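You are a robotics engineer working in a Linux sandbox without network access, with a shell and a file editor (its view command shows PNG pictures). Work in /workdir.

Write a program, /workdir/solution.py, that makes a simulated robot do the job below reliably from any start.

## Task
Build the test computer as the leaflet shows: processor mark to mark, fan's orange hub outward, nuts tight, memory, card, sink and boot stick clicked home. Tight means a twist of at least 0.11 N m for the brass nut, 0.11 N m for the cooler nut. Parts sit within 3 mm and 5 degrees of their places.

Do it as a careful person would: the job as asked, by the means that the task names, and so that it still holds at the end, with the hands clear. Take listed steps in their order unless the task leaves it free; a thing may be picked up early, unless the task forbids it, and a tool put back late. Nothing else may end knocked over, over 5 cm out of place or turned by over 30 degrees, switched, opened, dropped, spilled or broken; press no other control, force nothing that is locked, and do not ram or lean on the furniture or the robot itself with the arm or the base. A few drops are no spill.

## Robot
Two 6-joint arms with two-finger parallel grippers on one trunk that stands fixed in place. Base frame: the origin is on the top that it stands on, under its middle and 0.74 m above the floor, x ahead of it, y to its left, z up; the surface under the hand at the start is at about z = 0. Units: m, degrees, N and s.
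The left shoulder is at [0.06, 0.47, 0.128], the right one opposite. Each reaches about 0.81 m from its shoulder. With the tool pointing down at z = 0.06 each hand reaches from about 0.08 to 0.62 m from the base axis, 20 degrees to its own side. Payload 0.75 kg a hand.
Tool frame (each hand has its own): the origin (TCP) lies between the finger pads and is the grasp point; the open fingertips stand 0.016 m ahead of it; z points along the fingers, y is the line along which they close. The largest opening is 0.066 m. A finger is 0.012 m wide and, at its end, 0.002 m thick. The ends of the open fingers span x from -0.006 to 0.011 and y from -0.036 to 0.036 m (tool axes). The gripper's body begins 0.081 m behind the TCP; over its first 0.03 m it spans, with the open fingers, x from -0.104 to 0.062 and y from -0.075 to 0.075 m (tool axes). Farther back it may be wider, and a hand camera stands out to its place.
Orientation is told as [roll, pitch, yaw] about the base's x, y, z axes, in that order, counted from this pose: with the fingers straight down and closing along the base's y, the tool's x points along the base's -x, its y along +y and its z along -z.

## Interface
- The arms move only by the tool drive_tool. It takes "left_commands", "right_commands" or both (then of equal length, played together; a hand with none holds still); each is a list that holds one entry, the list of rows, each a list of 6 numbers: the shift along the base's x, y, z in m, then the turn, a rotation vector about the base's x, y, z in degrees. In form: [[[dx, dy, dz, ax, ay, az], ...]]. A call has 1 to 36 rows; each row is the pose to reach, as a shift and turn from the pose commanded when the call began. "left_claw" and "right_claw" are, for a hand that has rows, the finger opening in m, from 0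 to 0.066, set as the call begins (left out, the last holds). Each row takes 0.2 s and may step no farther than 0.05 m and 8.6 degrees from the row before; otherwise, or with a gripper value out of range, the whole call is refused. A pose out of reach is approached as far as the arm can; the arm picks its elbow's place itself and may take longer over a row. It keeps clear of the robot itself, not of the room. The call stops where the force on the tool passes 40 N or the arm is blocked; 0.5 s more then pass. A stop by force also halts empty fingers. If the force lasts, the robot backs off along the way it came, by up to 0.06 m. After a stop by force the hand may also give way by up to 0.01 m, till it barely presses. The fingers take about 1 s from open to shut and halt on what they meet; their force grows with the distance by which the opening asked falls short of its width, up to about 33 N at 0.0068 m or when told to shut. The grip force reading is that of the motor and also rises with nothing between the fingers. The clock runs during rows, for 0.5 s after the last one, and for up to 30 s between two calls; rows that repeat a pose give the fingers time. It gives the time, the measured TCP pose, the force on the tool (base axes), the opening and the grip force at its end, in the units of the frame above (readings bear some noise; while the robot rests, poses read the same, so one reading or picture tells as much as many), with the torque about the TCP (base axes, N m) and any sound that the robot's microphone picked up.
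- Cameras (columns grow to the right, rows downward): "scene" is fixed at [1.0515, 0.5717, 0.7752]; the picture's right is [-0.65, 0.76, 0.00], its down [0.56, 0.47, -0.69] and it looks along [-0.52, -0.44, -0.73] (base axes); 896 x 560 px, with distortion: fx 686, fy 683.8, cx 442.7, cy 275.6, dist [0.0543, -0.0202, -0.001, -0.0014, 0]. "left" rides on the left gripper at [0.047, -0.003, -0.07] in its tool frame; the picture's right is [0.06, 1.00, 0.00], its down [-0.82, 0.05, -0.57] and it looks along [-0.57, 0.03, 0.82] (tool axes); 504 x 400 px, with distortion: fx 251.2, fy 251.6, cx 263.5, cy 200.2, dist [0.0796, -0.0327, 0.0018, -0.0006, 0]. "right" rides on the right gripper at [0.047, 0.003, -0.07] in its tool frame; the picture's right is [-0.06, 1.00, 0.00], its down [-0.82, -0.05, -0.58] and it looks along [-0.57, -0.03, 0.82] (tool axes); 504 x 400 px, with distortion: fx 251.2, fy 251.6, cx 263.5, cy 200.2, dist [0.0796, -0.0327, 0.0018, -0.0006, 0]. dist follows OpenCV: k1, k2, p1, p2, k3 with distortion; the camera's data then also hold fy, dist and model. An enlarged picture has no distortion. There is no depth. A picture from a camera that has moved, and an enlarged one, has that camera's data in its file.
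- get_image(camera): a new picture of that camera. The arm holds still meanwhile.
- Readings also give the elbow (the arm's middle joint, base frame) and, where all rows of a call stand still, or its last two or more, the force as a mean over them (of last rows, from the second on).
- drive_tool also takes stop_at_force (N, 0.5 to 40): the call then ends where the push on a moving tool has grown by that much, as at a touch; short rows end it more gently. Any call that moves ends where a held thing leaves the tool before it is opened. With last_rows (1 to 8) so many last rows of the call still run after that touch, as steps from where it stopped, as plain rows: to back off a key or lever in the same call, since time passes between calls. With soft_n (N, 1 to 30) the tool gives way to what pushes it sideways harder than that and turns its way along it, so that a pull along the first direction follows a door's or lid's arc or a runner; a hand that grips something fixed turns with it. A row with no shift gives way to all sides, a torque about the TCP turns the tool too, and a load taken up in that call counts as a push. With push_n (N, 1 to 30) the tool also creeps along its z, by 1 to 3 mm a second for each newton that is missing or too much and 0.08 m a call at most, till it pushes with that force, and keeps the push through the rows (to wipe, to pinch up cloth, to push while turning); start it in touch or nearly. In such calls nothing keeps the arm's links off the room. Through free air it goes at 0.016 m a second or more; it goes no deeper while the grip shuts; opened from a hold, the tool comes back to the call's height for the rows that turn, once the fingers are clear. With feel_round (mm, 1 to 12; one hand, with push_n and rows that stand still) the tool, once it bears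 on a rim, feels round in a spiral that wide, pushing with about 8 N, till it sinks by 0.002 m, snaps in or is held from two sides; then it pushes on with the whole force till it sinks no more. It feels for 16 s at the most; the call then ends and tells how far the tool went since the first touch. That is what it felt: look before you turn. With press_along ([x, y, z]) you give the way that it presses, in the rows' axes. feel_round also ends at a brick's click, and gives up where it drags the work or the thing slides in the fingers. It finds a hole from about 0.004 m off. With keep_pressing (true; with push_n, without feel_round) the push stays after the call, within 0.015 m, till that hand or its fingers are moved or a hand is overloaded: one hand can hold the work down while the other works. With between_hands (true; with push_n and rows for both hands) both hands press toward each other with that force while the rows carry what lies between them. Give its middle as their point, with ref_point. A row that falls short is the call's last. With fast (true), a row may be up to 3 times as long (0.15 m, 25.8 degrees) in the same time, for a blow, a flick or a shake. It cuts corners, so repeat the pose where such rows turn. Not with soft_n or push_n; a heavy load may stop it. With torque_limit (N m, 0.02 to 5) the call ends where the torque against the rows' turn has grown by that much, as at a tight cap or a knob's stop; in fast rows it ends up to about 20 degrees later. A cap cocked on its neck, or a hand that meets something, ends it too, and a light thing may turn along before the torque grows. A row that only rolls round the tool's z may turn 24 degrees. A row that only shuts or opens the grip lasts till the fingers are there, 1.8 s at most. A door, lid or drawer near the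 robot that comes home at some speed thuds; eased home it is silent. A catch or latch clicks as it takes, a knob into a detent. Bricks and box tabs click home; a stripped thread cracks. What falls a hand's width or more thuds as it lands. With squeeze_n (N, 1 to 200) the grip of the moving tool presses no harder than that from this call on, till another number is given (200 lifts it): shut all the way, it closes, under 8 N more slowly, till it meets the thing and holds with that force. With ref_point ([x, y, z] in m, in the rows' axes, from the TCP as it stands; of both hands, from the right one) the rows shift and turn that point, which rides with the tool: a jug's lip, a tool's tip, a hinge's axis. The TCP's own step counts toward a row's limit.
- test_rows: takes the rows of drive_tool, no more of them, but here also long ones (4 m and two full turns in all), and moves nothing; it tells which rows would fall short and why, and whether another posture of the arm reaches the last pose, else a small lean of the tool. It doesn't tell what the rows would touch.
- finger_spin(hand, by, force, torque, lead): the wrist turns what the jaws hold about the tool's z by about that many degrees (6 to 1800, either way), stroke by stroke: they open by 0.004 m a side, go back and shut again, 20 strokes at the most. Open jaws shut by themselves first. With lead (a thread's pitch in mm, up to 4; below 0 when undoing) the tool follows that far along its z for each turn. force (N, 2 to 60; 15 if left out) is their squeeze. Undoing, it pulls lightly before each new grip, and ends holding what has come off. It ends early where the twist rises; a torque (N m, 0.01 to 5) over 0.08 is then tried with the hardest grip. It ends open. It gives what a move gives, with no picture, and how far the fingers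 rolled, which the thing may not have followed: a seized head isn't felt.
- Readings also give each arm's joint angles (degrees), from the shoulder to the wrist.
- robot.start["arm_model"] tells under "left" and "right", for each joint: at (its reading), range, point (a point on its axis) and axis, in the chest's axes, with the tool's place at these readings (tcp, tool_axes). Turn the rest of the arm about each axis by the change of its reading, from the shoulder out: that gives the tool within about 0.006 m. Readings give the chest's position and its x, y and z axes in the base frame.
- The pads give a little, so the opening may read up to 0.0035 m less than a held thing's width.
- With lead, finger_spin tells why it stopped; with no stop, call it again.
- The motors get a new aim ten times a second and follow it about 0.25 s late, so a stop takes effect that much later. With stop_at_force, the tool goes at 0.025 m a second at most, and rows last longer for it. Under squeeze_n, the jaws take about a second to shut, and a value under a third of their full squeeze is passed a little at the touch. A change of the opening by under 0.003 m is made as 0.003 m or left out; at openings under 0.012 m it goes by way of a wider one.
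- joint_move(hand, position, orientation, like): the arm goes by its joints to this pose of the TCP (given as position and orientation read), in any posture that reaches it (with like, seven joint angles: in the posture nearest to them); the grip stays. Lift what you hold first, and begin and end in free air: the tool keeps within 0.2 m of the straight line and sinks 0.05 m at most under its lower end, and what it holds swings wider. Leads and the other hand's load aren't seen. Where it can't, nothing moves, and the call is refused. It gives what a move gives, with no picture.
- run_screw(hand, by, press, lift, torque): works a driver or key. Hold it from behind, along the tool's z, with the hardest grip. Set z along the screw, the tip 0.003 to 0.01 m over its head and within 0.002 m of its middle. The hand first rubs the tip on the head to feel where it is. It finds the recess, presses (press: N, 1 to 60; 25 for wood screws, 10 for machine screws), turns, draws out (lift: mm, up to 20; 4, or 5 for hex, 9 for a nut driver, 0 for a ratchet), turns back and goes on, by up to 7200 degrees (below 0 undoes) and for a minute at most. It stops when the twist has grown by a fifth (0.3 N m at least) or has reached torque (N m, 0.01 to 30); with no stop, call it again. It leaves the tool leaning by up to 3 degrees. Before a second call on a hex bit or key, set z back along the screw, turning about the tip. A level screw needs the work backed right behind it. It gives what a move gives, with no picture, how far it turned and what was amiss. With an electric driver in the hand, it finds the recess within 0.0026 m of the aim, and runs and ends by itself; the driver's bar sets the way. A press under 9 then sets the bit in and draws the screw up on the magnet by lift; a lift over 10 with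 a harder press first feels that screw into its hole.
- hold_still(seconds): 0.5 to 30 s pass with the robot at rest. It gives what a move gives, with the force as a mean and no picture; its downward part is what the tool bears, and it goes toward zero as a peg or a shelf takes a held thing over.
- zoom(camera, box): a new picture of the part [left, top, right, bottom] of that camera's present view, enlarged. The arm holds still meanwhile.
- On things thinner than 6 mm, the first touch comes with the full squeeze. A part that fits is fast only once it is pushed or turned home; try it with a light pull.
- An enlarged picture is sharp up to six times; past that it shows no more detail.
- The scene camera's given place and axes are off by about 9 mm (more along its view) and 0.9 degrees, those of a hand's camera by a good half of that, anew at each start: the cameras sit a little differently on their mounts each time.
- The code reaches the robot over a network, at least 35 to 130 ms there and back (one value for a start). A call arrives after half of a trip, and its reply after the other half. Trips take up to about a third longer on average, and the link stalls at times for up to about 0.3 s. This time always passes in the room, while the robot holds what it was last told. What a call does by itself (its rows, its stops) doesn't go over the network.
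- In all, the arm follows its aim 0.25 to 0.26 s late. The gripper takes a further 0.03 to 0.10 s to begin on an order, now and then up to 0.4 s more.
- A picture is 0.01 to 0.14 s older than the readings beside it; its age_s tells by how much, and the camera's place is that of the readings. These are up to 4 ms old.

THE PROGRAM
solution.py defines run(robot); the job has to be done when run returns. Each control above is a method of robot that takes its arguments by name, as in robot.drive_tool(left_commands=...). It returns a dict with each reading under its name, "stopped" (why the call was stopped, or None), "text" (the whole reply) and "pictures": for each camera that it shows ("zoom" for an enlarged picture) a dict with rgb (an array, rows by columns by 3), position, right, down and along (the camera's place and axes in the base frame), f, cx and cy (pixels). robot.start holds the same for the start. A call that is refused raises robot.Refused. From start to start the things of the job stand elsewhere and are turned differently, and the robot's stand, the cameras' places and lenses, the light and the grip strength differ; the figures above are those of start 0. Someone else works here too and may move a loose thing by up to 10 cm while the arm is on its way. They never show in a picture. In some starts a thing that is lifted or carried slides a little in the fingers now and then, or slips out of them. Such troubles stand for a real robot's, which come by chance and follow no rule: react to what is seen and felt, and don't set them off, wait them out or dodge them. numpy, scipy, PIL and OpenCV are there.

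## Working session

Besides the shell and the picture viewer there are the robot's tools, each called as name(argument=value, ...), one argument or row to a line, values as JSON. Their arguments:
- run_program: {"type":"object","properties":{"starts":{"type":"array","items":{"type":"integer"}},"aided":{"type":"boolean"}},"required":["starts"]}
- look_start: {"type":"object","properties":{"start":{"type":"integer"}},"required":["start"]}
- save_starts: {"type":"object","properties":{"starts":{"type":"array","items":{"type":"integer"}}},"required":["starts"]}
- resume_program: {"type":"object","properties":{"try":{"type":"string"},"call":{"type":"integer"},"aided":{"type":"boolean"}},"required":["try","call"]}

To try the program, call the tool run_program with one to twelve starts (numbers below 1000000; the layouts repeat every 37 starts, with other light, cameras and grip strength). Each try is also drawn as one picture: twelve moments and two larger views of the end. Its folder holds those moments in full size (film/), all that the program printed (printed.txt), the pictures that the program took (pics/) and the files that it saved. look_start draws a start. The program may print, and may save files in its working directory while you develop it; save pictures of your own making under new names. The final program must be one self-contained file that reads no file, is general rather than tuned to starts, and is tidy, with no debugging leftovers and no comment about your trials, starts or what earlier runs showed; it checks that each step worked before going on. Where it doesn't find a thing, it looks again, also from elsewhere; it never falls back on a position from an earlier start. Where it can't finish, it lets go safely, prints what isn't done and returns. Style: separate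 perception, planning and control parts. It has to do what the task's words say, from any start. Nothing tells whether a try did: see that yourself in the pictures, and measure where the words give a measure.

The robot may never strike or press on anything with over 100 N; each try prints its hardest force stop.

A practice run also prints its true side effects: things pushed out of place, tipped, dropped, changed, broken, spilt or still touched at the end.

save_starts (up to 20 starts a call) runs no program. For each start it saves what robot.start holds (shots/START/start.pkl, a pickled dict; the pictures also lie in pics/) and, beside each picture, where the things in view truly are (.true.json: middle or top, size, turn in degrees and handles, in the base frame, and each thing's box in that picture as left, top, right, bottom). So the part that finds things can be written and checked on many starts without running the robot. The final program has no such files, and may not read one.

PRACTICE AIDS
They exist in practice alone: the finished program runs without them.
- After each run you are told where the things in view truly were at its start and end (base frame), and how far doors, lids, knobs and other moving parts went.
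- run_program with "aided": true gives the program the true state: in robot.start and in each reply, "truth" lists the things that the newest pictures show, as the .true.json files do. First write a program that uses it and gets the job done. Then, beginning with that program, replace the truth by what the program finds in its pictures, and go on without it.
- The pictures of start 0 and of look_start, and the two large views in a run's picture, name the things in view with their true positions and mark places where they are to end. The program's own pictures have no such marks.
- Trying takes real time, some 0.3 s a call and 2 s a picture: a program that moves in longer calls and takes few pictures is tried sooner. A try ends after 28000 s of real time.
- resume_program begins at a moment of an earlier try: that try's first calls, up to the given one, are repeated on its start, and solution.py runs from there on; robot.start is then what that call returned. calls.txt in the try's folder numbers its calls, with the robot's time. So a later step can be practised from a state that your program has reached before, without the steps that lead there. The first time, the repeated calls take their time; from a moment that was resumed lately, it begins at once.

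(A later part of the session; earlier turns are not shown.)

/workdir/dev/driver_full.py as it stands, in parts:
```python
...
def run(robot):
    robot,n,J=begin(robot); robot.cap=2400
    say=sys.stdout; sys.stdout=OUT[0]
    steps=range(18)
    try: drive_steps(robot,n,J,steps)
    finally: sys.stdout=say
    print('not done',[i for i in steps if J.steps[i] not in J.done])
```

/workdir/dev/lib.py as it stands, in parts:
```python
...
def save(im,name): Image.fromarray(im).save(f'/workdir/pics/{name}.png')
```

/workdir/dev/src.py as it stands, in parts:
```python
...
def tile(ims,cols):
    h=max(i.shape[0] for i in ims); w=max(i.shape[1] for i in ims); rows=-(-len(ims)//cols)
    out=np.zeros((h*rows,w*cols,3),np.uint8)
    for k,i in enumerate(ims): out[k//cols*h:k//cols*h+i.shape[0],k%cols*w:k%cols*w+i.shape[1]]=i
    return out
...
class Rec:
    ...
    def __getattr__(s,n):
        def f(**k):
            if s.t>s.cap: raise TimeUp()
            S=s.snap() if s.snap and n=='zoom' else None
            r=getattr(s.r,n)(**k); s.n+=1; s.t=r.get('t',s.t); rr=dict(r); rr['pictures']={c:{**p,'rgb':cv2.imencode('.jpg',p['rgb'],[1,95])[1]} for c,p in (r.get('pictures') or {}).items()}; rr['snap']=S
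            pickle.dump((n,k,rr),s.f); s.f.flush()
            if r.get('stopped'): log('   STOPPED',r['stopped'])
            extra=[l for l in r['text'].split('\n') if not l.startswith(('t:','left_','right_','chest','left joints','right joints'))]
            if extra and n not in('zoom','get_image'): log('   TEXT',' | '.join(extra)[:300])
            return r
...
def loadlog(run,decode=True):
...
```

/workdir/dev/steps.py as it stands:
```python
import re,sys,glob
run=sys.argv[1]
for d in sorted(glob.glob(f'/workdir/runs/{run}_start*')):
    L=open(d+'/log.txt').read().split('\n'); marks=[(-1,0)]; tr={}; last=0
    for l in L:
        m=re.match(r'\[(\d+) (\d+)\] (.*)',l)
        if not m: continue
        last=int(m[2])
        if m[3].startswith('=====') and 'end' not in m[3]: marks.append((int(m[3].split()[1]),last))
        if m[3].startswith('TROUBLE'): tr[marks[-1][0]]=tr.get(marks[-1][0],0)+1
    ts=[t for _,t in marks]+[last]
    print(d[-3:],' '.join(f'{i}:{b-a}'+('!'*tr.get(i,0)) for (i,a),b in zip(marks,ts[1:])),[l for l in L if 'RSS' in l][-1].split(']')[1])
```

```bash
cd /workdir; ./py dev/steps.py 026; for d in runs/026_*; do echo "## $d"; ./lg $(basename $d) | grep -E "TROUBLE|UNSEEN|thud|STOPPED" | cut -c1-130 | awk '{k=$0; sub(/^\[[0-9]+ [0-9]+\] /,"",k); if(k==p){n++}else{if(n)print "   x"n+1; n=0; print}; p=k} END{if(n)print "   x"n+1}' | head -24; done
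```

```text
001 -1:57 0:31 1:159 2:132 3:29 4:42 5:31 6:29 7:40 8:277! 9:270 10:775!!!!!!! 11:87 12:87 13:39 14:319!!!!!  RSS 524 cpu 666.96
003 -1:59 0:42 1:161 2:214 3:48 4:71 5:56 6:68 7:67 8:224 9:304 10:75 11:150! 12:595!!!!!!!! 13:34 14:129 15:63 16:32 17:9  RSS 555 cpu 746.06
005 -1:74 0:31 1:165 2:210 3:61 4:160! 5:66 6:71 7:62 8:260 9:338 10:66 11:101 12:99 13:45 14:135 15:85 16:35 17:35  RSS 400 cpu 291.39
006 -1:77 0:29 1:185 2:209 3:52 4:78 5:371!!!!!!!! 6:69 7:65 8:255 9:308 10:88 11:88 12:94 13:44 14:205!! 15:55 16:33 17:37  RSS 464 cpu 480.06
009 -1:43 0:26 1:156 2:212 3:54 4:48 5:55 6:70 7:75 8:251 9:320 10:66 11:91 12:82 13:135 14:133 15:64 16:34 17:38  RSS 403 cpu 202.32
010 -1:63 0:36 1:148 2:194 3:51 4:48 5:51 6:71 7:66 8:225 9:362 10:78 11:97 12:88 13:42 14:121 15:61 16:30 17:31  RSS 399 cpu 272.16
012 -1:96 0:34 1:153 2:208 3:47 4:172! 5:58 6:82 7:74 8:217 9:297 10:545!!!!!!!! 11:74 12:86 13:257!!!!  RSS 547 cpu 752.78
014 -1:84 0:32 1:157 2:196 3:48 4:52 5:57 6:78 7:66 8:213 9:839!!!! 10:77 11:88 12:81 13:34 14:127 15:55 16:64 17:34  RSS 412 cpu 680.56
015 -1:78 0:33 1:156 2:197 3:54 4:55 5:61 6:88 7:68 8:222 9:309 10:74 11:100 12:97 13:56 14:124 15:69 16:32 17:36  RSS 400 cpu 225.94
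017 -1:74 0:35 1:165 2:196 3:53 4:52 5:57 6:144! 7:70 8:294! 9:318 10:82 11:95 12:83 13:39 14:141 15:56 16:33 17:36  RSS 485 cpu 253.74
035 -1:69 0:33 1:160 2:208 3:51 4:72 5:59 6:83 7:72 8:263 9:344 10:97 11:93 12:85 13:41 14:672!!  RSS 410 cpu 242.58
999 -1:85 0:29 1:505!!!!!!!! 2:199 3:40 4:45 5:53 6:76 7:53 8:263 9:297 10:80 11:91 12:86 13:37 14:147 15:55 16:260!!  RSS 493 cpu 632.46
## runs/026_start1001
[388 561] TROUBLE Missing("the cooler nut isn't where it was") 
[681 1159] TROUBLE Missing("the fingers don't get round the fan") 
   x2
[740 1348] TROUBLE Trouble('the left arm is blocked') 
   x2
[807 1547] TROUBLE Missing("the fingers don't get round the fan") 
   x2
[876 1738] TROUBLE Trouble('the left arm is blocked') 
[1145 2109] TEXT heard: thud
[1145 2109] TROUBLE Dropped('it slipped out of the left hand') 
[1197 2219] TROUBLE Missing("the fingers don't get round the brass nut") 
   x4
## runs/026_start1003
[905 1406] STOPPED stopped in row 3 (left hand): the held thing left the tool; the commanded pose is now the measured one
[905 1406] TROUBLE Dropped('it slipped out of the left hand') 
[1053 1621] STOPPED stopped (right hand): the force on the tool passed its limit at 41 N (the readings are from after the stop); t
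[1055 1622] STOPPED stopped (right hand): the force on the tool passed its limit at 40 N (the readings are from after the stop); t
[1058 1623] TROUBLE Trouble("the memory stick isn't home") 
[1070 1650] TROUBLE Trouble('no room for the hand') 
   x7
## runs/026_start1005
[371 582] TROUBLE Missing("the fingers don't get round the chipset sink") 
[772 1263] UNSEEN in hand cooler nut
## runs/026_start1006
[410 653] STOPPED stopped in row 10 (left hand): the held thing left the tool; the commanded pose is now the measured one
[410 653] TROUBLE Dropped('it slipped out of the left hand') 
[434 717] TROUBLE Trouble('no room for the hand') 
   x7
[977 1725] UNSEEN in hand fan
   x2
[1208 2021] TROUBLE Missing("the brass nut isn't where it was") 
[1280 2148] STOPPED stopped in row 10 (left hand): the held thing left the tool; the commanded pose is now the measured one
[1284 2151] TROUBLE Missing("the brass nut isn't on its stud") 
## runs/026_start1009
## runs/026_start1010
## runs/026_start1012
[350 568] TROUBLE Missing("the fingers don't get round the chipset sink") 
[911 1490] STOPPED stopped in row 8 (right hand): the held thing left the tool; the commanded pose is now the measured one
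[911 1490] TROUBLE Dropped('it slipped out of the right hand') 
[941 1567] TROUBLE Missing("the fingers don't get round the fan") 
[957 1631] TROUBLE Trouble('no room to raise the fan') 
   x6
[1222 2203] TROUBLE Trouble("the video card doesn't go into its place") 
[1252 2229] STOPPED stopped (right hand): the force on the tool passed its limit at 44 N (the readings are from after the stop); t
[1268 2244] STOPPED stopped (right hand): the force on the tool passed its limit at 41 N (the readings are from after the stop); t
[1269 2244] TROUBLE Trouble("the video card doesn't go into its place") 
[1293 2265] STOPPED stopped (right hand): the force on the tool passed its limit at 46 N (the readings are from after the stop); t
[1301 2273] STOPPED stopped (right hand): the force on the tool passed its limit at 47 N (the readings are from after the stop); t
[1321 2292] STOPPED stopped (right hand): the force on the tool passed its limit at 46 N (the readings are from after the stop); t
[1322 2293] TROUBLE Trouble("the video card doesn't go into its place") 
[1333 2303] STOPPED stopped (right hand): the force on the tool passed its limit at 44 N (the readings are from after the stop); t
   x3
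[1336 2307] STOPPED stopped (right hand): the force on the tool passed its limit at 42 N (the readings are from after the stop); t
   x2
[1353 2322] STOPPED stopped (right hand): the force on the tool passed its limit at 40 N (the readings are from after the stop); t
[1355 2324] STOPPED stopped (right hand): the force on the tool passed its limit at 45 N (the readings are from after the stop); t
[1360 2328] STOPPED stopped (right hand): the force on the tool passed its limit at 47 N (the readings are from after the stop); t
[1361 2330] STOPPED stopped (right hand): the force on the tool passed its limit at 41 N (the readings are from after the stop); t
[1364 2332] STOPPED stopped (right hand): the force on the tool passed its limit at 40 N (the readings are from after the stop); t
[1365 2334] STOPPED stopped (right hand): the force on the tool passed its limit at 46 N (the readings are from after the stop); t
## runs/026_start1014
[623 1022] TROUBLE Missing("the cooler nut isn't where it was") 
[651 1094] TROUBLE Missing("the fingers don't get round the cooler nut") 
[765 1417] TROUBLE Missing("the cooler nut isn't found") 
[792 1495] TROUBLE Missing("the fingers don't get round the cooler nut") 
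## runs/026_start1015
## runs/026_start1017
[429 695] STOPPED stopped in row 5 (right hand): the held thing left the tool; the commanded pose is now the measured one
[429 695] TROUBLE Dropped('it slipped out of the right hand') 
[542 874] TROUBLE Trouble('the cooler nut has swung in the hand') 
## runs/026_start1035
[1142 1882] STOPPED stopped in row 10 (left hand): the held thing left the tool; the commanded pose is now the measured one
[1146 1884] TROUBLE Missing("the brass nut isn't on its stud") 
[1291 2191] TROUBLE Trouble("the brass nut doesn't come tight") 
## runs/026_start999
[105 173] TROUBLE NoRoute('no way to bring the brass nut to its place') 
   x8
[1065 1667] UNSEEN in hand fan
   x2
[1433 2161] STOPPED stopped in row 6 (left hand): the held thing left the tool; the commanded pose is now the measured one
[1433 2161] TROUBLE Dropped('it slipped out of the left hand') 
[1474 2284] TROUBLE Missing("the finger doesn't get under the slim drive") 
```

```bash
cd /workdir; F() { sed -e 's/np.True_/T/g; s/np.False_/F/g; s/  */ /g' | cut -c1-150; }; echo "#### 999"; grep -v '#' runs/026_start999/log.txt | F | grep -E "SURVEY|frame |haul" | cut -c1-600 | tail -8; ./lg 026_start999 | awk '/===== 1 /,/===== 2 /' | head -8; echo "#### 1001"; grep -v '#\|guess\|crept' runs/026_start1001/log.txt | awk '/===== 10 /,/===== 11 /' | F | head -42; echo "#### 1035"; grep -v '#\|guess\|crept' runs/026_start1035/log.txt | awk '/===== 14 /,0' | F | awk '/stroke/{n++; if(n%6!=1)next} {print}' | head -70
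```

```text
#### 999
[53 81] haul 12.0 [-4.21 2.47 0.15] [ 7.9 -3.2 -0.01]
[54 82] haul 12.0 [-2.7 1.46 0.13] [ 7.2 -3.4 0.69]
[59 85] frame [-32.5 -16.6 0. -0. -0. 2.6]
[619 956] ROUTE contact frame [('l', 3, 15), ('l', 6, 15), ('r', 7, 37), ('r', 4, 37)] False
[628 983] grip contact frame 4.2 5.45 32.9
[637 992] ROUTE contact frame [('r', 7, 37), ('r', 5, 37)] False
[654 1017] grip contact frame 54.9 56.0 33.0
[673 1032] REVIEW contact frame [T, T] True 0.0 0.11 [ 0.8 -0.5 0. 0. 0.1 -0. ]
[87 114] ===== 1 brass nut on the board
[95 159] grip brass nut 14.6 15.7 33.1
[97 160] taken [ 0.29 0.4 -4.7 ] 14.6 [-0.3 0. -0.1 0. -0.2 0.3]
brass nut on the board: no way to bring the brass nut to its place
[105 173] TROUBLE NoRoute('no way to bring the brass nut to its place') 
[115 186] locate brass nut 13 0.74 1.9 3 [-174.2 500. 16.4 -177.7 0.6 2.7]
[115 186] ROUTE brass nut [('l', 2, 2), ('l', 2, 89), ('r', 2, 89), ('r', 1, 0)] True
[123 208] grip brass nut 14.6 15.7 33.5
#### 1001
[655 1097] ===== 10 fan
[656 1097] twins fan scene [-28. 28.] 28
[659 1107] twins fan left [0. 0.] 0
[661 1113] twins fan left [-137.41 137.41] 145
[661 1113] ROUTE fan [('l', 6, 45), ('l', 2, 48), ('r', 1, 48), ('r', 3, 30)] True
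[664 1130] TEXT left hand out of reach, approached as far as the arm can: row 26 (row 26: the arm would meet the robot's body; short by 0.011 m and 1.
[667 1144] TEXT left hand out of reach, approached as far as the arm can: row 24 (row 24: the arm would meet the robot's body; short by 0.006 m and 0.
[668 1145] travel left 22 5.82
[671 1152] REFUSED it found no way there; nothing moved
[672 1152] TEXT left hand out of reach, approached as far as the arm can: row 1 (row 1: the arm would meet the robot's body; short by 0.013 m and 0.0 
[672 1152] BLOCKED [ -0.33 0.74 -14.17] [-2.31 0.9 3.39]
[674 1153] REFUSED it found no way there; nothing moved
[675 1154] REFUSED it found no way there; nothing moved
[676 1155] TEXT left hand out of reach, approached as far as the arm can: row 1 (row 1: the arm would meet the robot's body; short by 0.013 m and 0.0 
[676 1155] BLOCKED [ 0.5 -0.28 -14.11] [-1.11 0.3 3.3 ]
[679 1157] REFUSED it found no way there; nothing moved
[680 1158] TEXT left hand out of reach, approached as far as the arm can: row 1 (row 1: the arm would meet the robot's body; short by 0.014 m and 0.0 
[680 1158] BLOCKED [ 0.34 0.02 -14.21] [-0.91 0.5 3. ]
fan: the fingers don't get round the fan
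[681 1159] TROUBLE Missing("the fingers don't get round the fan") 
[692 1180] locate fan 12 0.81 1.73 3 [-191.1 260.6 -0. -0. -0.1 -20.3]
[693 1180] twins fan scene [-28. 28.] 28
[695 1212] twins fan left [-0.98 0.98] 1
[697 1217] twins fan left [-138.74 138.74] 148
[697 1217] ROUTE fan [('l', 7, 45), ('l', 2, 48), ('r', 1, 48), ('r', 3, 30)] True
[700 1235] TEXT left hand out of reach, approached as far as the arm can: row 26 (row 26: the arm would meet the robot's body; short by 0.009 m and 1.
[701 1236] travel left 22 5.92
[703 1241] REFUSED it found no way there; nothing moved
[704 1242] REFUSED it found no way there; nothing moved
[705 1243] TEXT left hand out of reach, approached as far as the arm can: row 1 (row 1: the arm would meet the robot's body; short by 0.014 m and 0.0 
[705 1243] BLOCKED [ -0.17 0.74 -14.43] [-1.41 0.1 3.29]
[707 1244] REFUSED it found no way there; nothing moved
[708 1245] REFUSED it found no way there; nothing moved
[709 1246] TEXT left hand out of reach, approached as far as the arm can: row 1 (row 1: the arm would meet the robot's body; short by 0.013 m and 0.0 
[709 1246] BLOCKED [ -0.35 -0.39 -14.52] [-0.02 0.1 4.1 ]
[711 1246] REFUSED it found no way there; nothing moved
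[712 1248] REFUSED it found no way there; nothing moved
[713 1248] TEXT left hand out of reach, approached as far as the arm can: row 1 (row 1: the arm would meet the robot's body; short by 0.013 m and 0.0 
[713 1248] BLOCKED [ -0.23 -1.34 -13.75] [ 0.29 -0.4 2. ]
fan: the fingers don't get round the fan
[714 1249] TROUBLE Missing("the fingers don't get round the fan") 
[725 1269] locate fan 13 0.81 1.79 3 [-191. 260.6 0.2 -0. -0.2 -20.3]
#### 1035
[1063 1730] ===== 14 brass nut on the post
[1063 1730] ROUTE brass nut [('l', 3, 22), ('l', 2, 23)] False
[1071 1745] at grasp 1.21 False [-0.59 -0.84 0.01] [-2.3 2.5 -0.09]
[1072 1746] grip brass nut 14.5 15.7 33.2
[1074 1747] taken [-0.5 -0.79 -5. ] 14.5 [-0.1 0. 0.3 0.1 1.7 -0.5]
[1078 1758] sight [1 1 1 1] [ 0.3 1.2 21.2 1.1 0.6 -0.1]
[1081 1760] sight [1 1 1 1] [ 0.7 -0.7 11.7 0.7 -0. -0.8]
[1084 1763] enter 0 0.88
[1085 1764] lower 2.2 2 [0. 0.] 0.0 [-0.1 -0.9 7.2 -0.5 -0.3 0. ] [ 3.8 -2.83 8.89]
[1086 1765] lower 5.68 3 [ 0.34 -1.25] 1.0 [-0.1 -0.3 5.3 -0.3 -0. 0.3] [-3.69 7.2 3.82]
[1087 1766] lower 3.7 4 [0. 0.] 0.0 [-0.1 -0.3 5.2 -0.2 -0.1 0.1] [-1.2 1.69 7.5 ]
[1088 1767] lower 3.7 6 [0. 0.] 0.0 [-0.1 -0.3 5.3 -0.2 -0. -0. ] [0.6 0.78 9.1 ]
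[1093 1770] REVIEW brass nut [T, T] True 4.2 5.16 [-0.4 0.2 5.2 0.3 -0.2 0.6]
[1093 1770] STROKE left 180.0 0.16
[1102 1781] at grasp 2.71 False [-0.54 0.38 -2.66] [ 4.69 -4.82 2.79]
[1102 1781] BLOCKED [-0.54 0.38 -2.66] [ 4.69 -4.82 2.79]
[1107 1785] at grasp 0.62 False [0.17 0.58 0.21] [ 4.19 -5.41 0.99]
[1108 1788] stroke 3.85 0.04 [ 5.79 -7.21 0.18] 14.7
[1120 1819] NUT 2.1 [ -0.2 0.5 2.2 0.2 0.2 150.1]
[1121 1823] stroke 1.75 0.09 [ 4.69 -6.71 0.68] 14.7
[1133 1854] NUT 0.0 [ -0.3 0.5 0.1 0.3 0.2 150. ]
[1134 1858] stroke -0.35 0.16 [ 3.99 -4.71 0.59] 14.5
[1142 1882] STOPPED stopped in row 10 (left hand): the held thing left the tool; the commanded pose is now the measured one
[1142 1882] TEXT stopped in row 10 (left hand): the held thing left the tool; the commanded pose is now the measured one
[1144 1884] TWIST 0.08 0.07 23.7 [ 0.07 0.09 0.07 0.08 0.09 -0.09]
[1146 1884] REVIEW brass nut [T, T] False 0.0 0.7 [-1.9 3.3 0.7 -1.4 -0.4 1.6]
brass nut on the post: the brass nut isn't on its stud
[1146 1884] TROUBLE Missing("the brass nut isn't on its stud") 
[1156 1908] locate brass nut 12 0.79 1.4 3 [-101. 109. 139.8 -0.2 -0.1 4.3]
[1156 1908] STROKE left 180.0 0.09
[1163 1931] at grasp 0.72 False [ 0.58 -0.11 -0.35] [ 0.9 -0.9 -0.1]
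[1168 1944] stroke 0.99 0.26 [ 6.06 -11.32 1.07] 15.0
[1176 1965] NUT -0.06 [-0. -0.5 -0. 0. 0. 0. ]
[1181 1981] stroke -1.11 0.27 [ 7.16 -11.93 1.67] 14.7
[1189 2002] NUT -2.16 [ 0.1 -0.5 0. 0. 0. 0. ]
[1191 2004] TWIST 0.01 0.26 23.7 [-0.02 -0.04 0.02 0.01 0.03 0.01]
[1193 2004] REVIEW brass nut [T, T] True 0.0 0.89 [-0.8 -0.5 0.9 0.3 0.5 1.2]
[1193 2004] STROKE left 135.0 0.13
[1200 2012] at grasp 1.28 False [ 0.75 -0.42 0.63] [ 1.38 -4.4 -1.61]
[1205 2025] stroke -0.79 0.16 [ 4.77 -8.52 0.58] 14.7
[1213 2043] NUT -1.57 [ 0.3 -0.5 0. -0. 0. -22.6]
[1218 2057] stroke -2.36 0.05 [ 7.76 -12.04 3.37] 14.7
[1221 2062] TWIST -0.06 0.26 23.7 [-0.08 -0.08 -0.02 -0.05 -0.07 -0.21]
[1223 2062] REVIEW brass nut [T, T] True 0.0 0.86 [0.1 0.1 0.9 0.1 0.3 0.7]
[1223 2062] STROKE left 135.0 7.38
[1227 2068] BLOCKED [-0.8 0.51 -6.19] [ 2.19 -3.11 2.69]
[1234 2074] at grasp 2.14 False [-0.16 -0.62 1.93] [-0.1 -0.39 -2.8 ]
[1245 2104] stroke -1.58 0.16 [-7.66 10.53 -1.07] 14.7
[1247 2107] NUT -1.58 [ 0.2 -0.4 0. -0.1 0. -22.5]
[1255 2126] TWIST -0.08 0.26 23.7 [-0.1 -0.08 -0.1 -0.05 -0.08 -0.08]
[1257 2126] REVIEW brass nut [T, T] True 0.0 0.7 [-0.3 -0.2 0.7 0.4 0.6 1.2]
[1257 2126] STROKE left 112.5 0.19
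[1264 2136] at grasp 0.92 False [ 0.37 0.65 -0.47] [-1.39 4.51 -2.59]
[1269 2148] stroke -0.66 0.2 [ 6.47 -9.83 3.77] 14.7
[1277 2164] NUT -1.31 [ 0.2 -0.2 0. -0.1 0. -45. ]
[1282 2177] stroke -1.97 0.2 [ 4.57 -9.02 0.87] 14.7
[1289 2191] TWIST -0.05 0.26 23.7 [ 0.01 -0.05 -0.07 -0.05 -0.11 -0.05]
[1291 2191] REVIEW brass nut [T, T] True 0.0 0.58 [-0. 0.1 0.6 -0.1 0.2 1.1]
brass nut on the post: the brass nut doesn't come tight
[1291 2191] TROUBLE Trouble("the brass nut doesn't come tight") 
[1291 2191] STROKE left 112.5 7.36
[1298 2199] at grasp 0.74 False [ 0.33 -0.44 -0.41] [ 2.19 -3.3 -1.41]
[1305 2217] stroke -0.87 0.18 [-6.87 10.03 -0.97] 14.7
[1311 2230] NUT -1.31 [ 0.2 -0.2 0. -0.2 0. -44.9]
[1318 2249] stroke -2.19 0.2 [-8.46 11.63 1.14] 14.7
[1323 2258] TWIST -0.08 0.26 23.7 [-0.05 -0.08 -0.04 -0.08 -0.05 -0.1 ]
[1325 2258] REVIEW brass nut [T, T] True 0.0 0.44 [-0.3 0.2 0.4 0. 1.5 1.2]
[1325 2258] STROKE left 90.0 0.25
[1333 2268] at grasp 0.58 False [-0.18 0.39 -0.34] [-3.98 5.12 -0.58]
[1342 2288] stroke -0.87 0.15 [ 7.06 -10.83 2.47] 14.7
```

```bash
cd /workdir; F() { sed -e 's/np.True_/T/g; s/np.False_/F/g; s/  */ /g' | cut -c1-150; }; echo "#### 1003"; grep -v '#\|guess\|crept' runs/026_start1003/log.txt | awk '/===== 12 /,/===== 13 /' | F | sed -n 10,62p; echo "#### 1006"; grep -v '#\|guess\|crept' runs/026_start1006/log.txt | awk '/===== 5 /,/===== 6 /' | F | head -14; echo "### 1012";  ./lg 026_start1012 | awk '/===== 10 /,/===== 11 /' | head -26; echo "### 999 drive"; ./lg 026_start999 | awk '/===== 16 /,0' | head -30
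```

```text
#### 1003
[1008 1570] passed [-1.4 0.1 -0.7 -0.3 -0.4 -0. ]
[1013 1585] sight [1 1 1 1] [-0.8 -0.3 17.8 -0.1 0.7 -0.1]
[1017 1588] sight [1 1 1 1] [-0.6 -1.1 8.3 0.2 0.2 0.2]
[1019 1590] enter 0 0.57
[1020 1591] lower -0.5 2 [0. 0.] 0.0 [ 0.6 -0.1 -0.3 -0.3 0.5 -0.1] [-3.22 -3.2 5.49]
[1021 1592] lower 0.5 1 [-1.2 -0.01] 2 [-0.1 -0.7 0. -0.3 0.2 -0.1] [ 9.71 5.49 -2.58]
[1023 1592] sight [1 1 1 1] [ 0. 0.1 3.5 0.1 -3. 0.1]
[1024 1594] lower 0.5 1 [-1.2 -0.01] 1.5 [ 0.3 0.1 1.6 0.1 -1. 0.1] [ 6.02 3.79 -6.19]
[1025 1594] lower 0.5 1 [-1.2 -0.01] 1.5 [ 0.1 0.1 1.7 0.1 -0.9 0.1] [ 7.02 2.29 -6.48]
[1026 1595] lower 0.0 2 [-1.2 -0.01] 1.5 [ 0.2 0.4 0.1 -0.1 -0.5 0.2] [-1.9 -4. -0.4]
[1027 1596] lower 0.0 2 [-1.2 -0.01] 1.5 [ 0.2 0.4 1.6 0.9 -0.7 0.2] [ 5.71 4.99 -2.79]
[1029 1596] sight [1 1 1 1] [ 0. 0.4 0.7 1. -0.2 0.1]
[1034 1600] REVIEW memory stick [T, T] True 0.7 0.79 [-0.2 -0. 0.6 -0.6 0.1 0.1]
[1042 1612] push 8 [-0.3 0. -0.1 0. 0.1 0.2] [-5.52 -4.39 9.29]
[1043 1613] push 12 [-0.3 0.4 -0.2 -0.1 0.2 -0.1] [-4.43 -2.29 12.59]
[1044 1614] push 16 [-0.2 0.7 -0.4 -0.1 0.2 -0.2] [-4.14 -2.79 14.89]
[1045 1614] push 20 [-0.4 1.9 -0.6 0.1 0.4 -0.1] [-1.84 -0.19 18.4 ]
[1046 1615] push 24 [-0.8 2.5 -0.7 0.3 0.5 0.1] [ 2.56 3.2 18.5 ]
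[1047 1616] push 28 [-0.8 2. -0.8 0.1 0.5 0.1] [ 3.15 2.9 21.61]
[1048 1617] push 32 [-0.7 1.8 -1.4 0.2 0.7 0.1] [-4.06 -3.09 23.89]
[1049 1618] push 36 [-0.9 3.6 -1.7 -0.2 0.5 0.1] [-5.07 -3.79 27.39]
[1050 1618] push 40 [-0.8 3.6 -1.7 0.1 0.6 0.2] [ 4.93 4.51 33.01]
[1051 1619] push 44 [-0.8 3.5 -1.8 0.3 0.8 0.3] [ 4.92 5.61 36.91]
[1052 1620] push 48 [-0.9 3.6 -1.8 -0.1 0.4 0.2] [ 0.72 1.71 36.6 ]
[1053 1621] STOPPED stopped (right hand): the force on the tool passed its limit at 41 N (the readings are from after the stop); the commanded pose is
[1053 1621] TEXT stops so far: 1, the hardest at 41 N | stopped (right hand): the force on the tool passed its limit at 41 N (the readings are from af
[1053 1621] push 52 [-1.5 4. -1.5 -0.1 0.4 0.4] [-0.9 -0.9 -0.1]
[1054 1622] TEXT stops so far: 1, the hardest at 41 N
[1054 1622] push 56 [-1.1 3.9 -1.9 0.2 0.6 0.1] [ 3.02 4.51 37.91]
[1055 1622] STOPPED stopped (right hand): the force on the tool passed its limit at 40 N (the readings are from after the stop); the commanded pose is
[1055 1622] TEXT stops so far: 2, the hardest at 41 N | stopped (right hand): the force on the tool passed its limit at 40 N (the readings are from af
[1056 1623] TEXT stops so far: 2, the hardest at 41 N
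[1058 1623] REVIEW memory stick [T, T] True 0.7 -0.24 [ 0.3 2.4 -0.9 -4.4 -0.4 0. ]
memory stick: the memory stick isn't home
[1058 1623] TROUBLE Trouble("the memory stick isn't home") 
[1059 1626] TEXT stops so far: 2, the hardest at 41 N
[1061 1631] TEXT stops so far: 2, the hardest at 41 N
[1062 1631] TEXT stops so far: 2, the hardest at 41 N
[1066 1644] TEXT stops so far: 2, the hardest at 41 N
[1068 1650] TEXT stops so far: 2, the hardest at 41 N
[1069 1650] locate memory stick 5 0.75 1.02 3 [ -11.8 -131.2 28.7 -9.3 0.3 0.4]
[1070 1650] twins memory stick scene [ 216.38 -216.38] 240
memory stick: no room for the hand
[1070 1650] TROUBLE Trouble('no room for the hand') 
[1072 1704] TEXT stops so far: 2, the hardest at 41 N
[1076 1716] TEXT stops so far: 2, the hardest at 41 N
[1078 1720] TEXT stops so far: 2, the hardest at 41 N
[1079 1720] locate memory stick 9 0.74 0.76 3 [ -10.9 -130. 29.2 -8.4 -0.2 0.7]
[1080 1720] twins memory stick scene [ 213.73 -213.73] 250
memory stick: no room for the hand
[1080 1720] TROUBLE Trouble('no room for the hand') 
[1081 1770] TEXT stops so far: 2, the hardest at 41 N
[1083 1774] TEXT stops so far: 2, the hardest at 41 N
#### 1006
[393 630] ===== 5 processor
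[394 630] twins processor scene [353.73 26.38 34.38 42.38] 370
[394 630] ROUTE processor [('l', 3, 15), ('l', 4, 15), ('l', 5, 38), ('l', 7, 38)] False
[401 643] at grasp 2.75 False [-1.28 -0.86 -2.26] [12.67 -4.37 -1.41]
[401 643] BLOCKED [-1.28 -0.86 -2.26] [12.67 -4.37 -1.41]
[406 647] at grasp 0.57 False [-0.5 0.05 -0.06] [ 2.59 -0.92 1.6 ]
[407 648] grip processor 36.2 35.0 33.1
[409 650] taken [-0.2 0.11 -4.1 ] 36.2 [ 0. 0. 0. -0.3 -0.4 0.2]
[410 653] STOPPED stopped in row 10 (left hand): the held thing left the tool; the commanded pose is now the measured one
[410 653] TEXT stopped in row 10 (left hand): the held thing left the tool; the commanded pose is now the measured one
processor: it slipped out of the left hand
[410 653] TROUBLE Dropped('it slipped out of the left hand') 
[425 683] locate processor 13 0.87 1.37 3 [-28. 107.3 16.1 162.5 77.1 0.7]
[426 683] twins processor scene [0. 0. 0. 0.] 0
### 1012
[877 1438] ===== 10 fan
[878 1438] twins fan scene [ 343. -343.] 343
[878 1438] ROUTE fan [('l', 3, 37), ('l', 4, 38), ('r', 4, 30), ('r', 2, 30)] False
[887 1454] grip fan 24.0 25.0 33.0
[889 1455] taken [-0.9 1.1 -5.1] 24.0 [ 1.1 0.7 0.4 -0.6 0.4 -0.1]
[899 1471] ROUTE fan [('r', 5, 22), ('r', 5, 23)] False
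[908 1486] grip fan 24.0 25.0 33.4
[910 1487] taken [ 0.7 -0.39 -4.5 ] 24.0 [-1.4 0.3 0.3 -0.3 -0.5 0.3]
[911 1490] STOPPED stopped in row 8 (right hand): the held thing left the tool; the commanded pose is now the measured one
[911 1490] TEXT stopped in row 8 (right hand): the held thing left the tool; the commanded pose is now the measured one
fan: it slipped out of the right hand
[911 1490] TROUBLE Dropped('it slipped out of the right hand') 
[921 1509] locate fan 13 0.77 0.52 3 [-154. 5.6 20. 40.3 40.6 83.8]
[922 1509] twins fan scene [ 95.42 -95.42] 124
[922 1509] ROUTE fan [('l', 23, 58), ('l', 10, 30), ('r', 4, 30), ('r', 2, 30)] False
[930 1559] BLOCKED [-0.96 1.11 -3.61] [10.13 -7.46 4.5 ]
[936 1563] BLOCKED [ -1.1 2.05 -14.26] [ 6.11 -4.08 8.8 ]
[940 1566] BLOCKED [ -0.96 0.66 -15.41] [-11.86 11.64 14.5 ]
fan: the fingers don't get round the fan
[941 1567] TROUBLE Missing("the fingers don't get round the fan") 
[952 1586] locate fan 13 0.86 0.68 3 [-163. 4.5 21.1 46.1 46.8 81.7]
[953 1586] twins fan scene [-2.53 2.53] 194
[955 1624] twins fan right [ 5.55 -5.55] 125
[957 1631] twins fan right [-201.24 201.24] 256
fan: no room to raise the fan
[957 1631] TROUBLE Trouble('no room to raise the fan') 
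### 999 drive
[1421 2141] ===== 16 slim drive
[1421 2141] ROUTE slim drive [('l', 1, 15), ('l', 3, 15)] False
[1430 2157] grip slim drive 8.4 9.7 32.9
[1432 2158] taken [ 0.29 -0.8 -4.2 ] 8.4 [-3.8 -0. 0.6 0.1 -2.3 -0.3]
[1433 2161] STOPPED stopped in row 6 (left hand): the held thing left the tool; the commanded pose is now the measured one
[1433 2161] TEXT stopped in row 6 (left hand): the held thing left the tool; the commanded pose is now the measured one
slim drive: it slipped out of the left hand
[1433 2161] TROUBLE Dropped('it slipped out of the left hand') 
[1444 2190] locate slim drive 13 0.79 1.93 3 [ 23.3 245.1 18.8 90.5 9.5 8.3]
[1444 2190] SHOVE 1.33 [50.99 10.18 -0.59]
[1450 2227] shove [-2.05 -0.36 -2.17] [-5.29 3.62 0.51]
[1451 2228] shove [-1.63 0.14 -2.3 ] [-6.78 4.32 0.82]
[1452 2229] shove [-2.92 -0.17 -2.24] [-6.69 4.12 0.12]
[1453 2230] shove [-2.61 -0.73 -1.9 ] [-6.59 3.22 0.02]
[1454 2230] shove [-2.09 -0.04 -2.03] [-7.09 3.43 0.12]
[1455 2231] shove [-2.22 -1.37 -1.76] [-5.99 3.52 0.52]
[1456 2232] shove [-1.81 -0.26 -2.22] [-6.58 3.92 1.42]
[1457 2233] shove [-2.01 -0.27 -2.25] [-7.18 4.33 0.22]
[1458 2233] shove [-2.11 -0.82 -2.25] [-7.49 3.13 0.62]
[1459 2234] shove [-2.5 -0.74 -2.3 ] [-7.08 3.63 1.02]
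[1460 2235] shove [-1.98 -0.74 -2.53] [-7.49 3.33 1.02]
[1467 2244] locate slim drive 13 0.76 1.6 3 [ 73.7 256.3 19.9 90.5 11.5 10.6]
[1467 2244] SWING left 8.33 [ 73.7 256.3 19.9 90.5 11.5 10.6] [ 89.1 259.8 37.8 83.8 36.5 -14.8] [ 0.81 0.21 -0.54] [ 0.81 0.21 -0.54]
[1471 2281] before edge [-2.05 -0.04 -1.31] [0.41 0.5 3.4 ]
[1473 2283] before edge [ 0.97 4.49 -3.18] [-4.78 1.62 4.41]
slim drive: the finger doesn't get under the slim drive
[1474 2284] TROUBLE Missing("the finger doesn't get under the slim drive") 
[1484 2308] locate slim drive 13 0.78 2.04 3 [ 73.8 256.2 19.4 90.6 11.7 10.3]
[1484 2308] SWING left 8.81 [ 73.8 256.2 19.4 90.6 11.7 10.3] [ 91.9 260.3 39.8 82.1 40.9 -19.5] [ 0.75 0.2 -0.63] [ 0.75 0.2 -0.63]
[1488 2345] before edge [-1.05 -0.02 -0.2 ] [-0.59 0.5 3. ]
```

```bash
cd /workdir; cat > /tmp/v1.py <<'EOF'
from src import *
ims=[]
def grab(run,idx):
    L=loadlog(run,False)
    for i in idx:
        while 'zoom' not in L[i][2]['pictures']: i+=1
        im=cv2.imdecode(L[i][2]['pictures']['zoom']['rgb'],1)
        if im.shape[1]>600: im=im[:,90:-90]
        im=cv2.resize(im,(480,378)); cv2.putText(im,f'{run[9:]} {i}',(5,20),0,.7,(255,255,0),2); ims.append(im)
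grab('026_start1006',[417,421,425])
grab('026_start1003',[1033,1057,1058])
grab('026_start1012',[916,948,952])
grab('026_start1001',[1150,1165,1200])
save(tile(ims,4),'t')
EOF
./py /tmp/v1.py; F() { sed -e 's/np.True_/T/g; s/np.False_/F/g; s/  */ /g' | cut -c1-170; }; grep -v '#\|guess\|crept\|REFUSED\|BLOCKED' runs/026_start1001/log.txt | awk '/===== 10 /,/===== 11 /' | F | awk '/725 1269/,0' | head -24;  grep -v '#\|guess\|crept\|REFUSED\|BLOCKED' runs/026_start1001/log.txt | awk '/===== 10 /,/===== 11 /' | F | tail -22; grep -h TWIST runs/02[036]_*/log.txt | awk '{printf "%s/%s ",$4,$5}'
```

```text
[725 1269] locate fan 13 0.81 1.79 3 [-191. 260.6 0.2 -0. -0.2 -20.3]
[726 1269] twins fan scene [-28. 28.] 28
[728 1302] twins fan left [-1. 1.] 1
[730 1307] twins fan left [-139.67 139.67] 146
[730 1307] ROUTE fan [('l', 8, 68), ('l', 2, 88), ('r', 1, 50), ('r', 7, 23)] True
[731 1311] travel left 5 2.77
[732 1314] TEXT left hand out of reach, approached as far as the arm can: row 12 (row 12: the arm would meet the robot's body; short by 0.007 m and 7.0 degrees)
[735 1330] TEXT left hand out of reach, approached as far as the arm can: row 27 (row 27: the arm would meet the robot's body; short by 0.011 m and 2.0 degrees)
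[739 1348] TEXT left hand out of reach, approached as far as the arm can: row 4 (row 4: the arm would meet the robot's body; short by 0.009 m and 2.0 degrees)
fan: the left arm is blocked
[740 1348] TROUBLE Trouble('the left arm is blocked') 
[750 1369] locate fan 13 0.81 1.75 3 [-191. 260.6 0.2 -0. -0.1 -20.3]
[751 1369] twins fan scene [-28. 28.] 28
[753 1403] twins fan left [0. 0.] 0
[755 1408] twins fan left [-137.07 137.07] 145
[755 1408] ROUTE fan [('l', 9, 68), ('l', 2, 88), ('r', 1, 50), ('r', 7, 23)] True
[756 1412] travel left 5 2.75
[757 1415] TEXT left hand out of reach, approached as far as the arm can: row 12 (row 12: the arm would meet the robot's body; short by 0.006 m and 6.0 degrees)
[760 1430] TEXT left hand out of reach, approached as far as the arm can: row 27 (row 27: the arm would meet the robot's body; short by 0.013 m and 2.0 degrees)
[764 1448] TEXT left hand out of reach, approached as far as the arm can: row 4 (row 4: the arm would meet the robot's body; short by 0.012 m and 2.0 degrees)
fan: the left arm is blocked
[765 1449] TROUBLE Trouble('the left arm is blocked') 
[775 1470] locate fan 13 0.82 1.77 3 [-191. 260.7 0.1 -0. -0.2 -20.3]
[776 1470] twins fan scene [-28. 28.] 28
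[892 1800] TEXT left hand out of reach, approached as far as the arm can: row 13 (row 13: the arm would meet the robot's body; short by 0.004 m and 8.0 degrees)
[893 1801] travel left 14 3.39
[900 1811] at grasp 0.88 False [ 0.09 0.57 -0.58] [-1.4 0. -0.61]
[901 1813] grip fan 24.1 25.0 32.9
[903 1814] taken [ 1.23 -0.8 -5.59] 24.1 [-0.7 0.2 -0.3 -0.3 -0.4 -0.2]
[903 1814] travel left 17 4.76
[909 1826] meet 0.42 42.8 [ 2.02 2.5 -3.19] [ 3.78 -4.41 1.92]
[913 1829] meet 2.75 42.8 [2.9 4.5 1.22] [ 3.78 -4.41 1.92]
[920 1834] meet 1.29 42.8 [-0.79 -3.7 -3.1 ] [ 3.78 -4.41 1.92]
[924 1836] meet 0.7 42.8 [-0.29 -0.5 -2.1 ] [ 3.78 -4.41 1.92]
[925 1837] grip fan 24.1 25.0 32.8
[929 1840] passed [ 0.1 -0.8 0.2 0.3 0.1 0.4]
[934 1854] sight [1 1 1 1] [-0.2 -7. 60. -0.3 -0.4 0.2]
[939 1858] sight [1 1 1 1] [ 0.2 -2.2 50.1 -0.3 -0. -0.4]
[942 1861] enter 0 1.22
[943 1862] lower 40.0 2 [0. 0.] 0.0 [-0.5 -0.3 39.4 -0.2 0.1 -0.5] [3.49 8.49 5.22]
[944 1863] lower 12.0 2 [0. 0.] 0.0 [-0.5 -0.5 12.6 -0.1 0.1 -0.4] [4.1 4.99 2.12]
[945 1864] lower 9.5 0 [0. 0.] 0.0 [-0.4 -0.6 11. -0.2 0.2 -0.2] [-2.41 -2.5 0.99]
[950 1867] REVIEW fan [T, T] True 0.0 0.02 [-0.8 -0.4 -0.1 0.1 0.1 -0.1]
[951 1867] twins fan scene [ 2. -2.] 2
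[953 1872] twins fan right [ 189.71 -189.71] 205
[953 1872] ===== 11 memory stick
True/0.06 True/0.09 True/0.1 False/0.11 False/0.11 True/0.11 True/0.1 True/0.09 True/0.1 True/0.0 True/0.11 True/0.09 True/0.08 True/0.08 True/0.08 True/0.1 True/0.11 True/0.09 True/0.07 True/0.13 True/0.08 True/0.11 True/0.11 True/0.1 True/0.08 True/0.1 True/0.13 True/0.08 True/0.1 True/0.06 True/0.08 True/0.12 True/0.08 True/0.09 True/0.11 True/0.1 True/0.06 True/0.08 True/0.09 True/0.16 True/0.09 True/0.14 True/0.09 True/0.11 True/-0.02 True/0.1 True/0.06 True/0.1 True/0.08 True/0.08 True/0.08 True/0.12 True/0.06 True/0.08 True/0.07 True/0.04 True/0.11 False/0.09 False/0.09 True/0.08 True/0.12 True/0.08 0.1/0.11 0.13/0.1 0.1/0.1 0.17/0.08 0.1/0.11 0.16/0.1 0.12/0.09 0.12/0.08 0.11/0.1 0.09/0.1 0.04/0.1 0.14/0.1 0.14/0.08 0.09/0.1 0.11/0.08 0.08/0.06 0.08/0.15 0.11/0.07 0.1/0.07 0.11/0.12 0.0/0.06 0.12/0.06 0.13/0.08 0.1/0.11 0.09/0.12 0.13/0.01 0.14/0.06 0.09/0.08 0.12/0.08 0.13/0.11 0.13/0.08 0.11/0.09 0.13/0.07 0.09/0.14 0.12/0.07 0.09/0.08 0.14/0.07 0.08/0.09 0.11/0.11 0.13/0.04 0.11/0.1 0.03/0.11 0.16/0.11 0.16/0.09 0.1/0.1 0.14/0.05 0.16/0.09 0.13/0.1 0.1/0.09 0.09/0.08 0.09/0.18 0.14/0.06 0.14/0.11 0.16/0.08 0.11/0.08 0.18/0.02 0.08/0.11 0.11/0.1 0.08/0.09 0.09/0.09 0.11/0.08 0.16/0.1 0.09/0.11 0.1/0.08 0.1/0.1 0.11/0.04 0.12/0.08 0.1/0.08 0.09/0.09 0.16/0.04 0.09/0.1 0.1/0.1 0.09/0.1 0.12/0.11 0.09/0.06 0.1/0.09 0.12/0.11 0.08/0.09 0.12/0.09 0.1/0.11 0.0/0.08 0.2/0.08 0.12/0.13 0.16/0.07 0.1/0.09 0.1/0.05 0.13/0.1 0.09/0.1 0.11/0.09 0.08/0.09 0.2/0.11 0.13/0.1 0.13/0.1 0.15/0.08 0.09/0.09 0.15/0.02 0.14/0.12 0.1/0.1 0.11/0.1 0.15/0.01 0.13/0.09 0.16/0.06 0.12/0.1 0.09/0.09 0.1/0.12 0.09/0.1 0.08/0.11 0.12/0.09 0.09/0.09 0.19/0.04 0.1/0.08 0.12/0.11 0.12/0.07 0.09/0.07 0.09/0.13 0.08/0.07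 0.01/0.26 -0.06/0.26 -0.08/0.26 -0.05/0.26 -0.08/0.26 -0.1/0.26 0.0/0.12 0.08/0.07 0.09/0.08 0.12/0.11 0.2/0.07 
```

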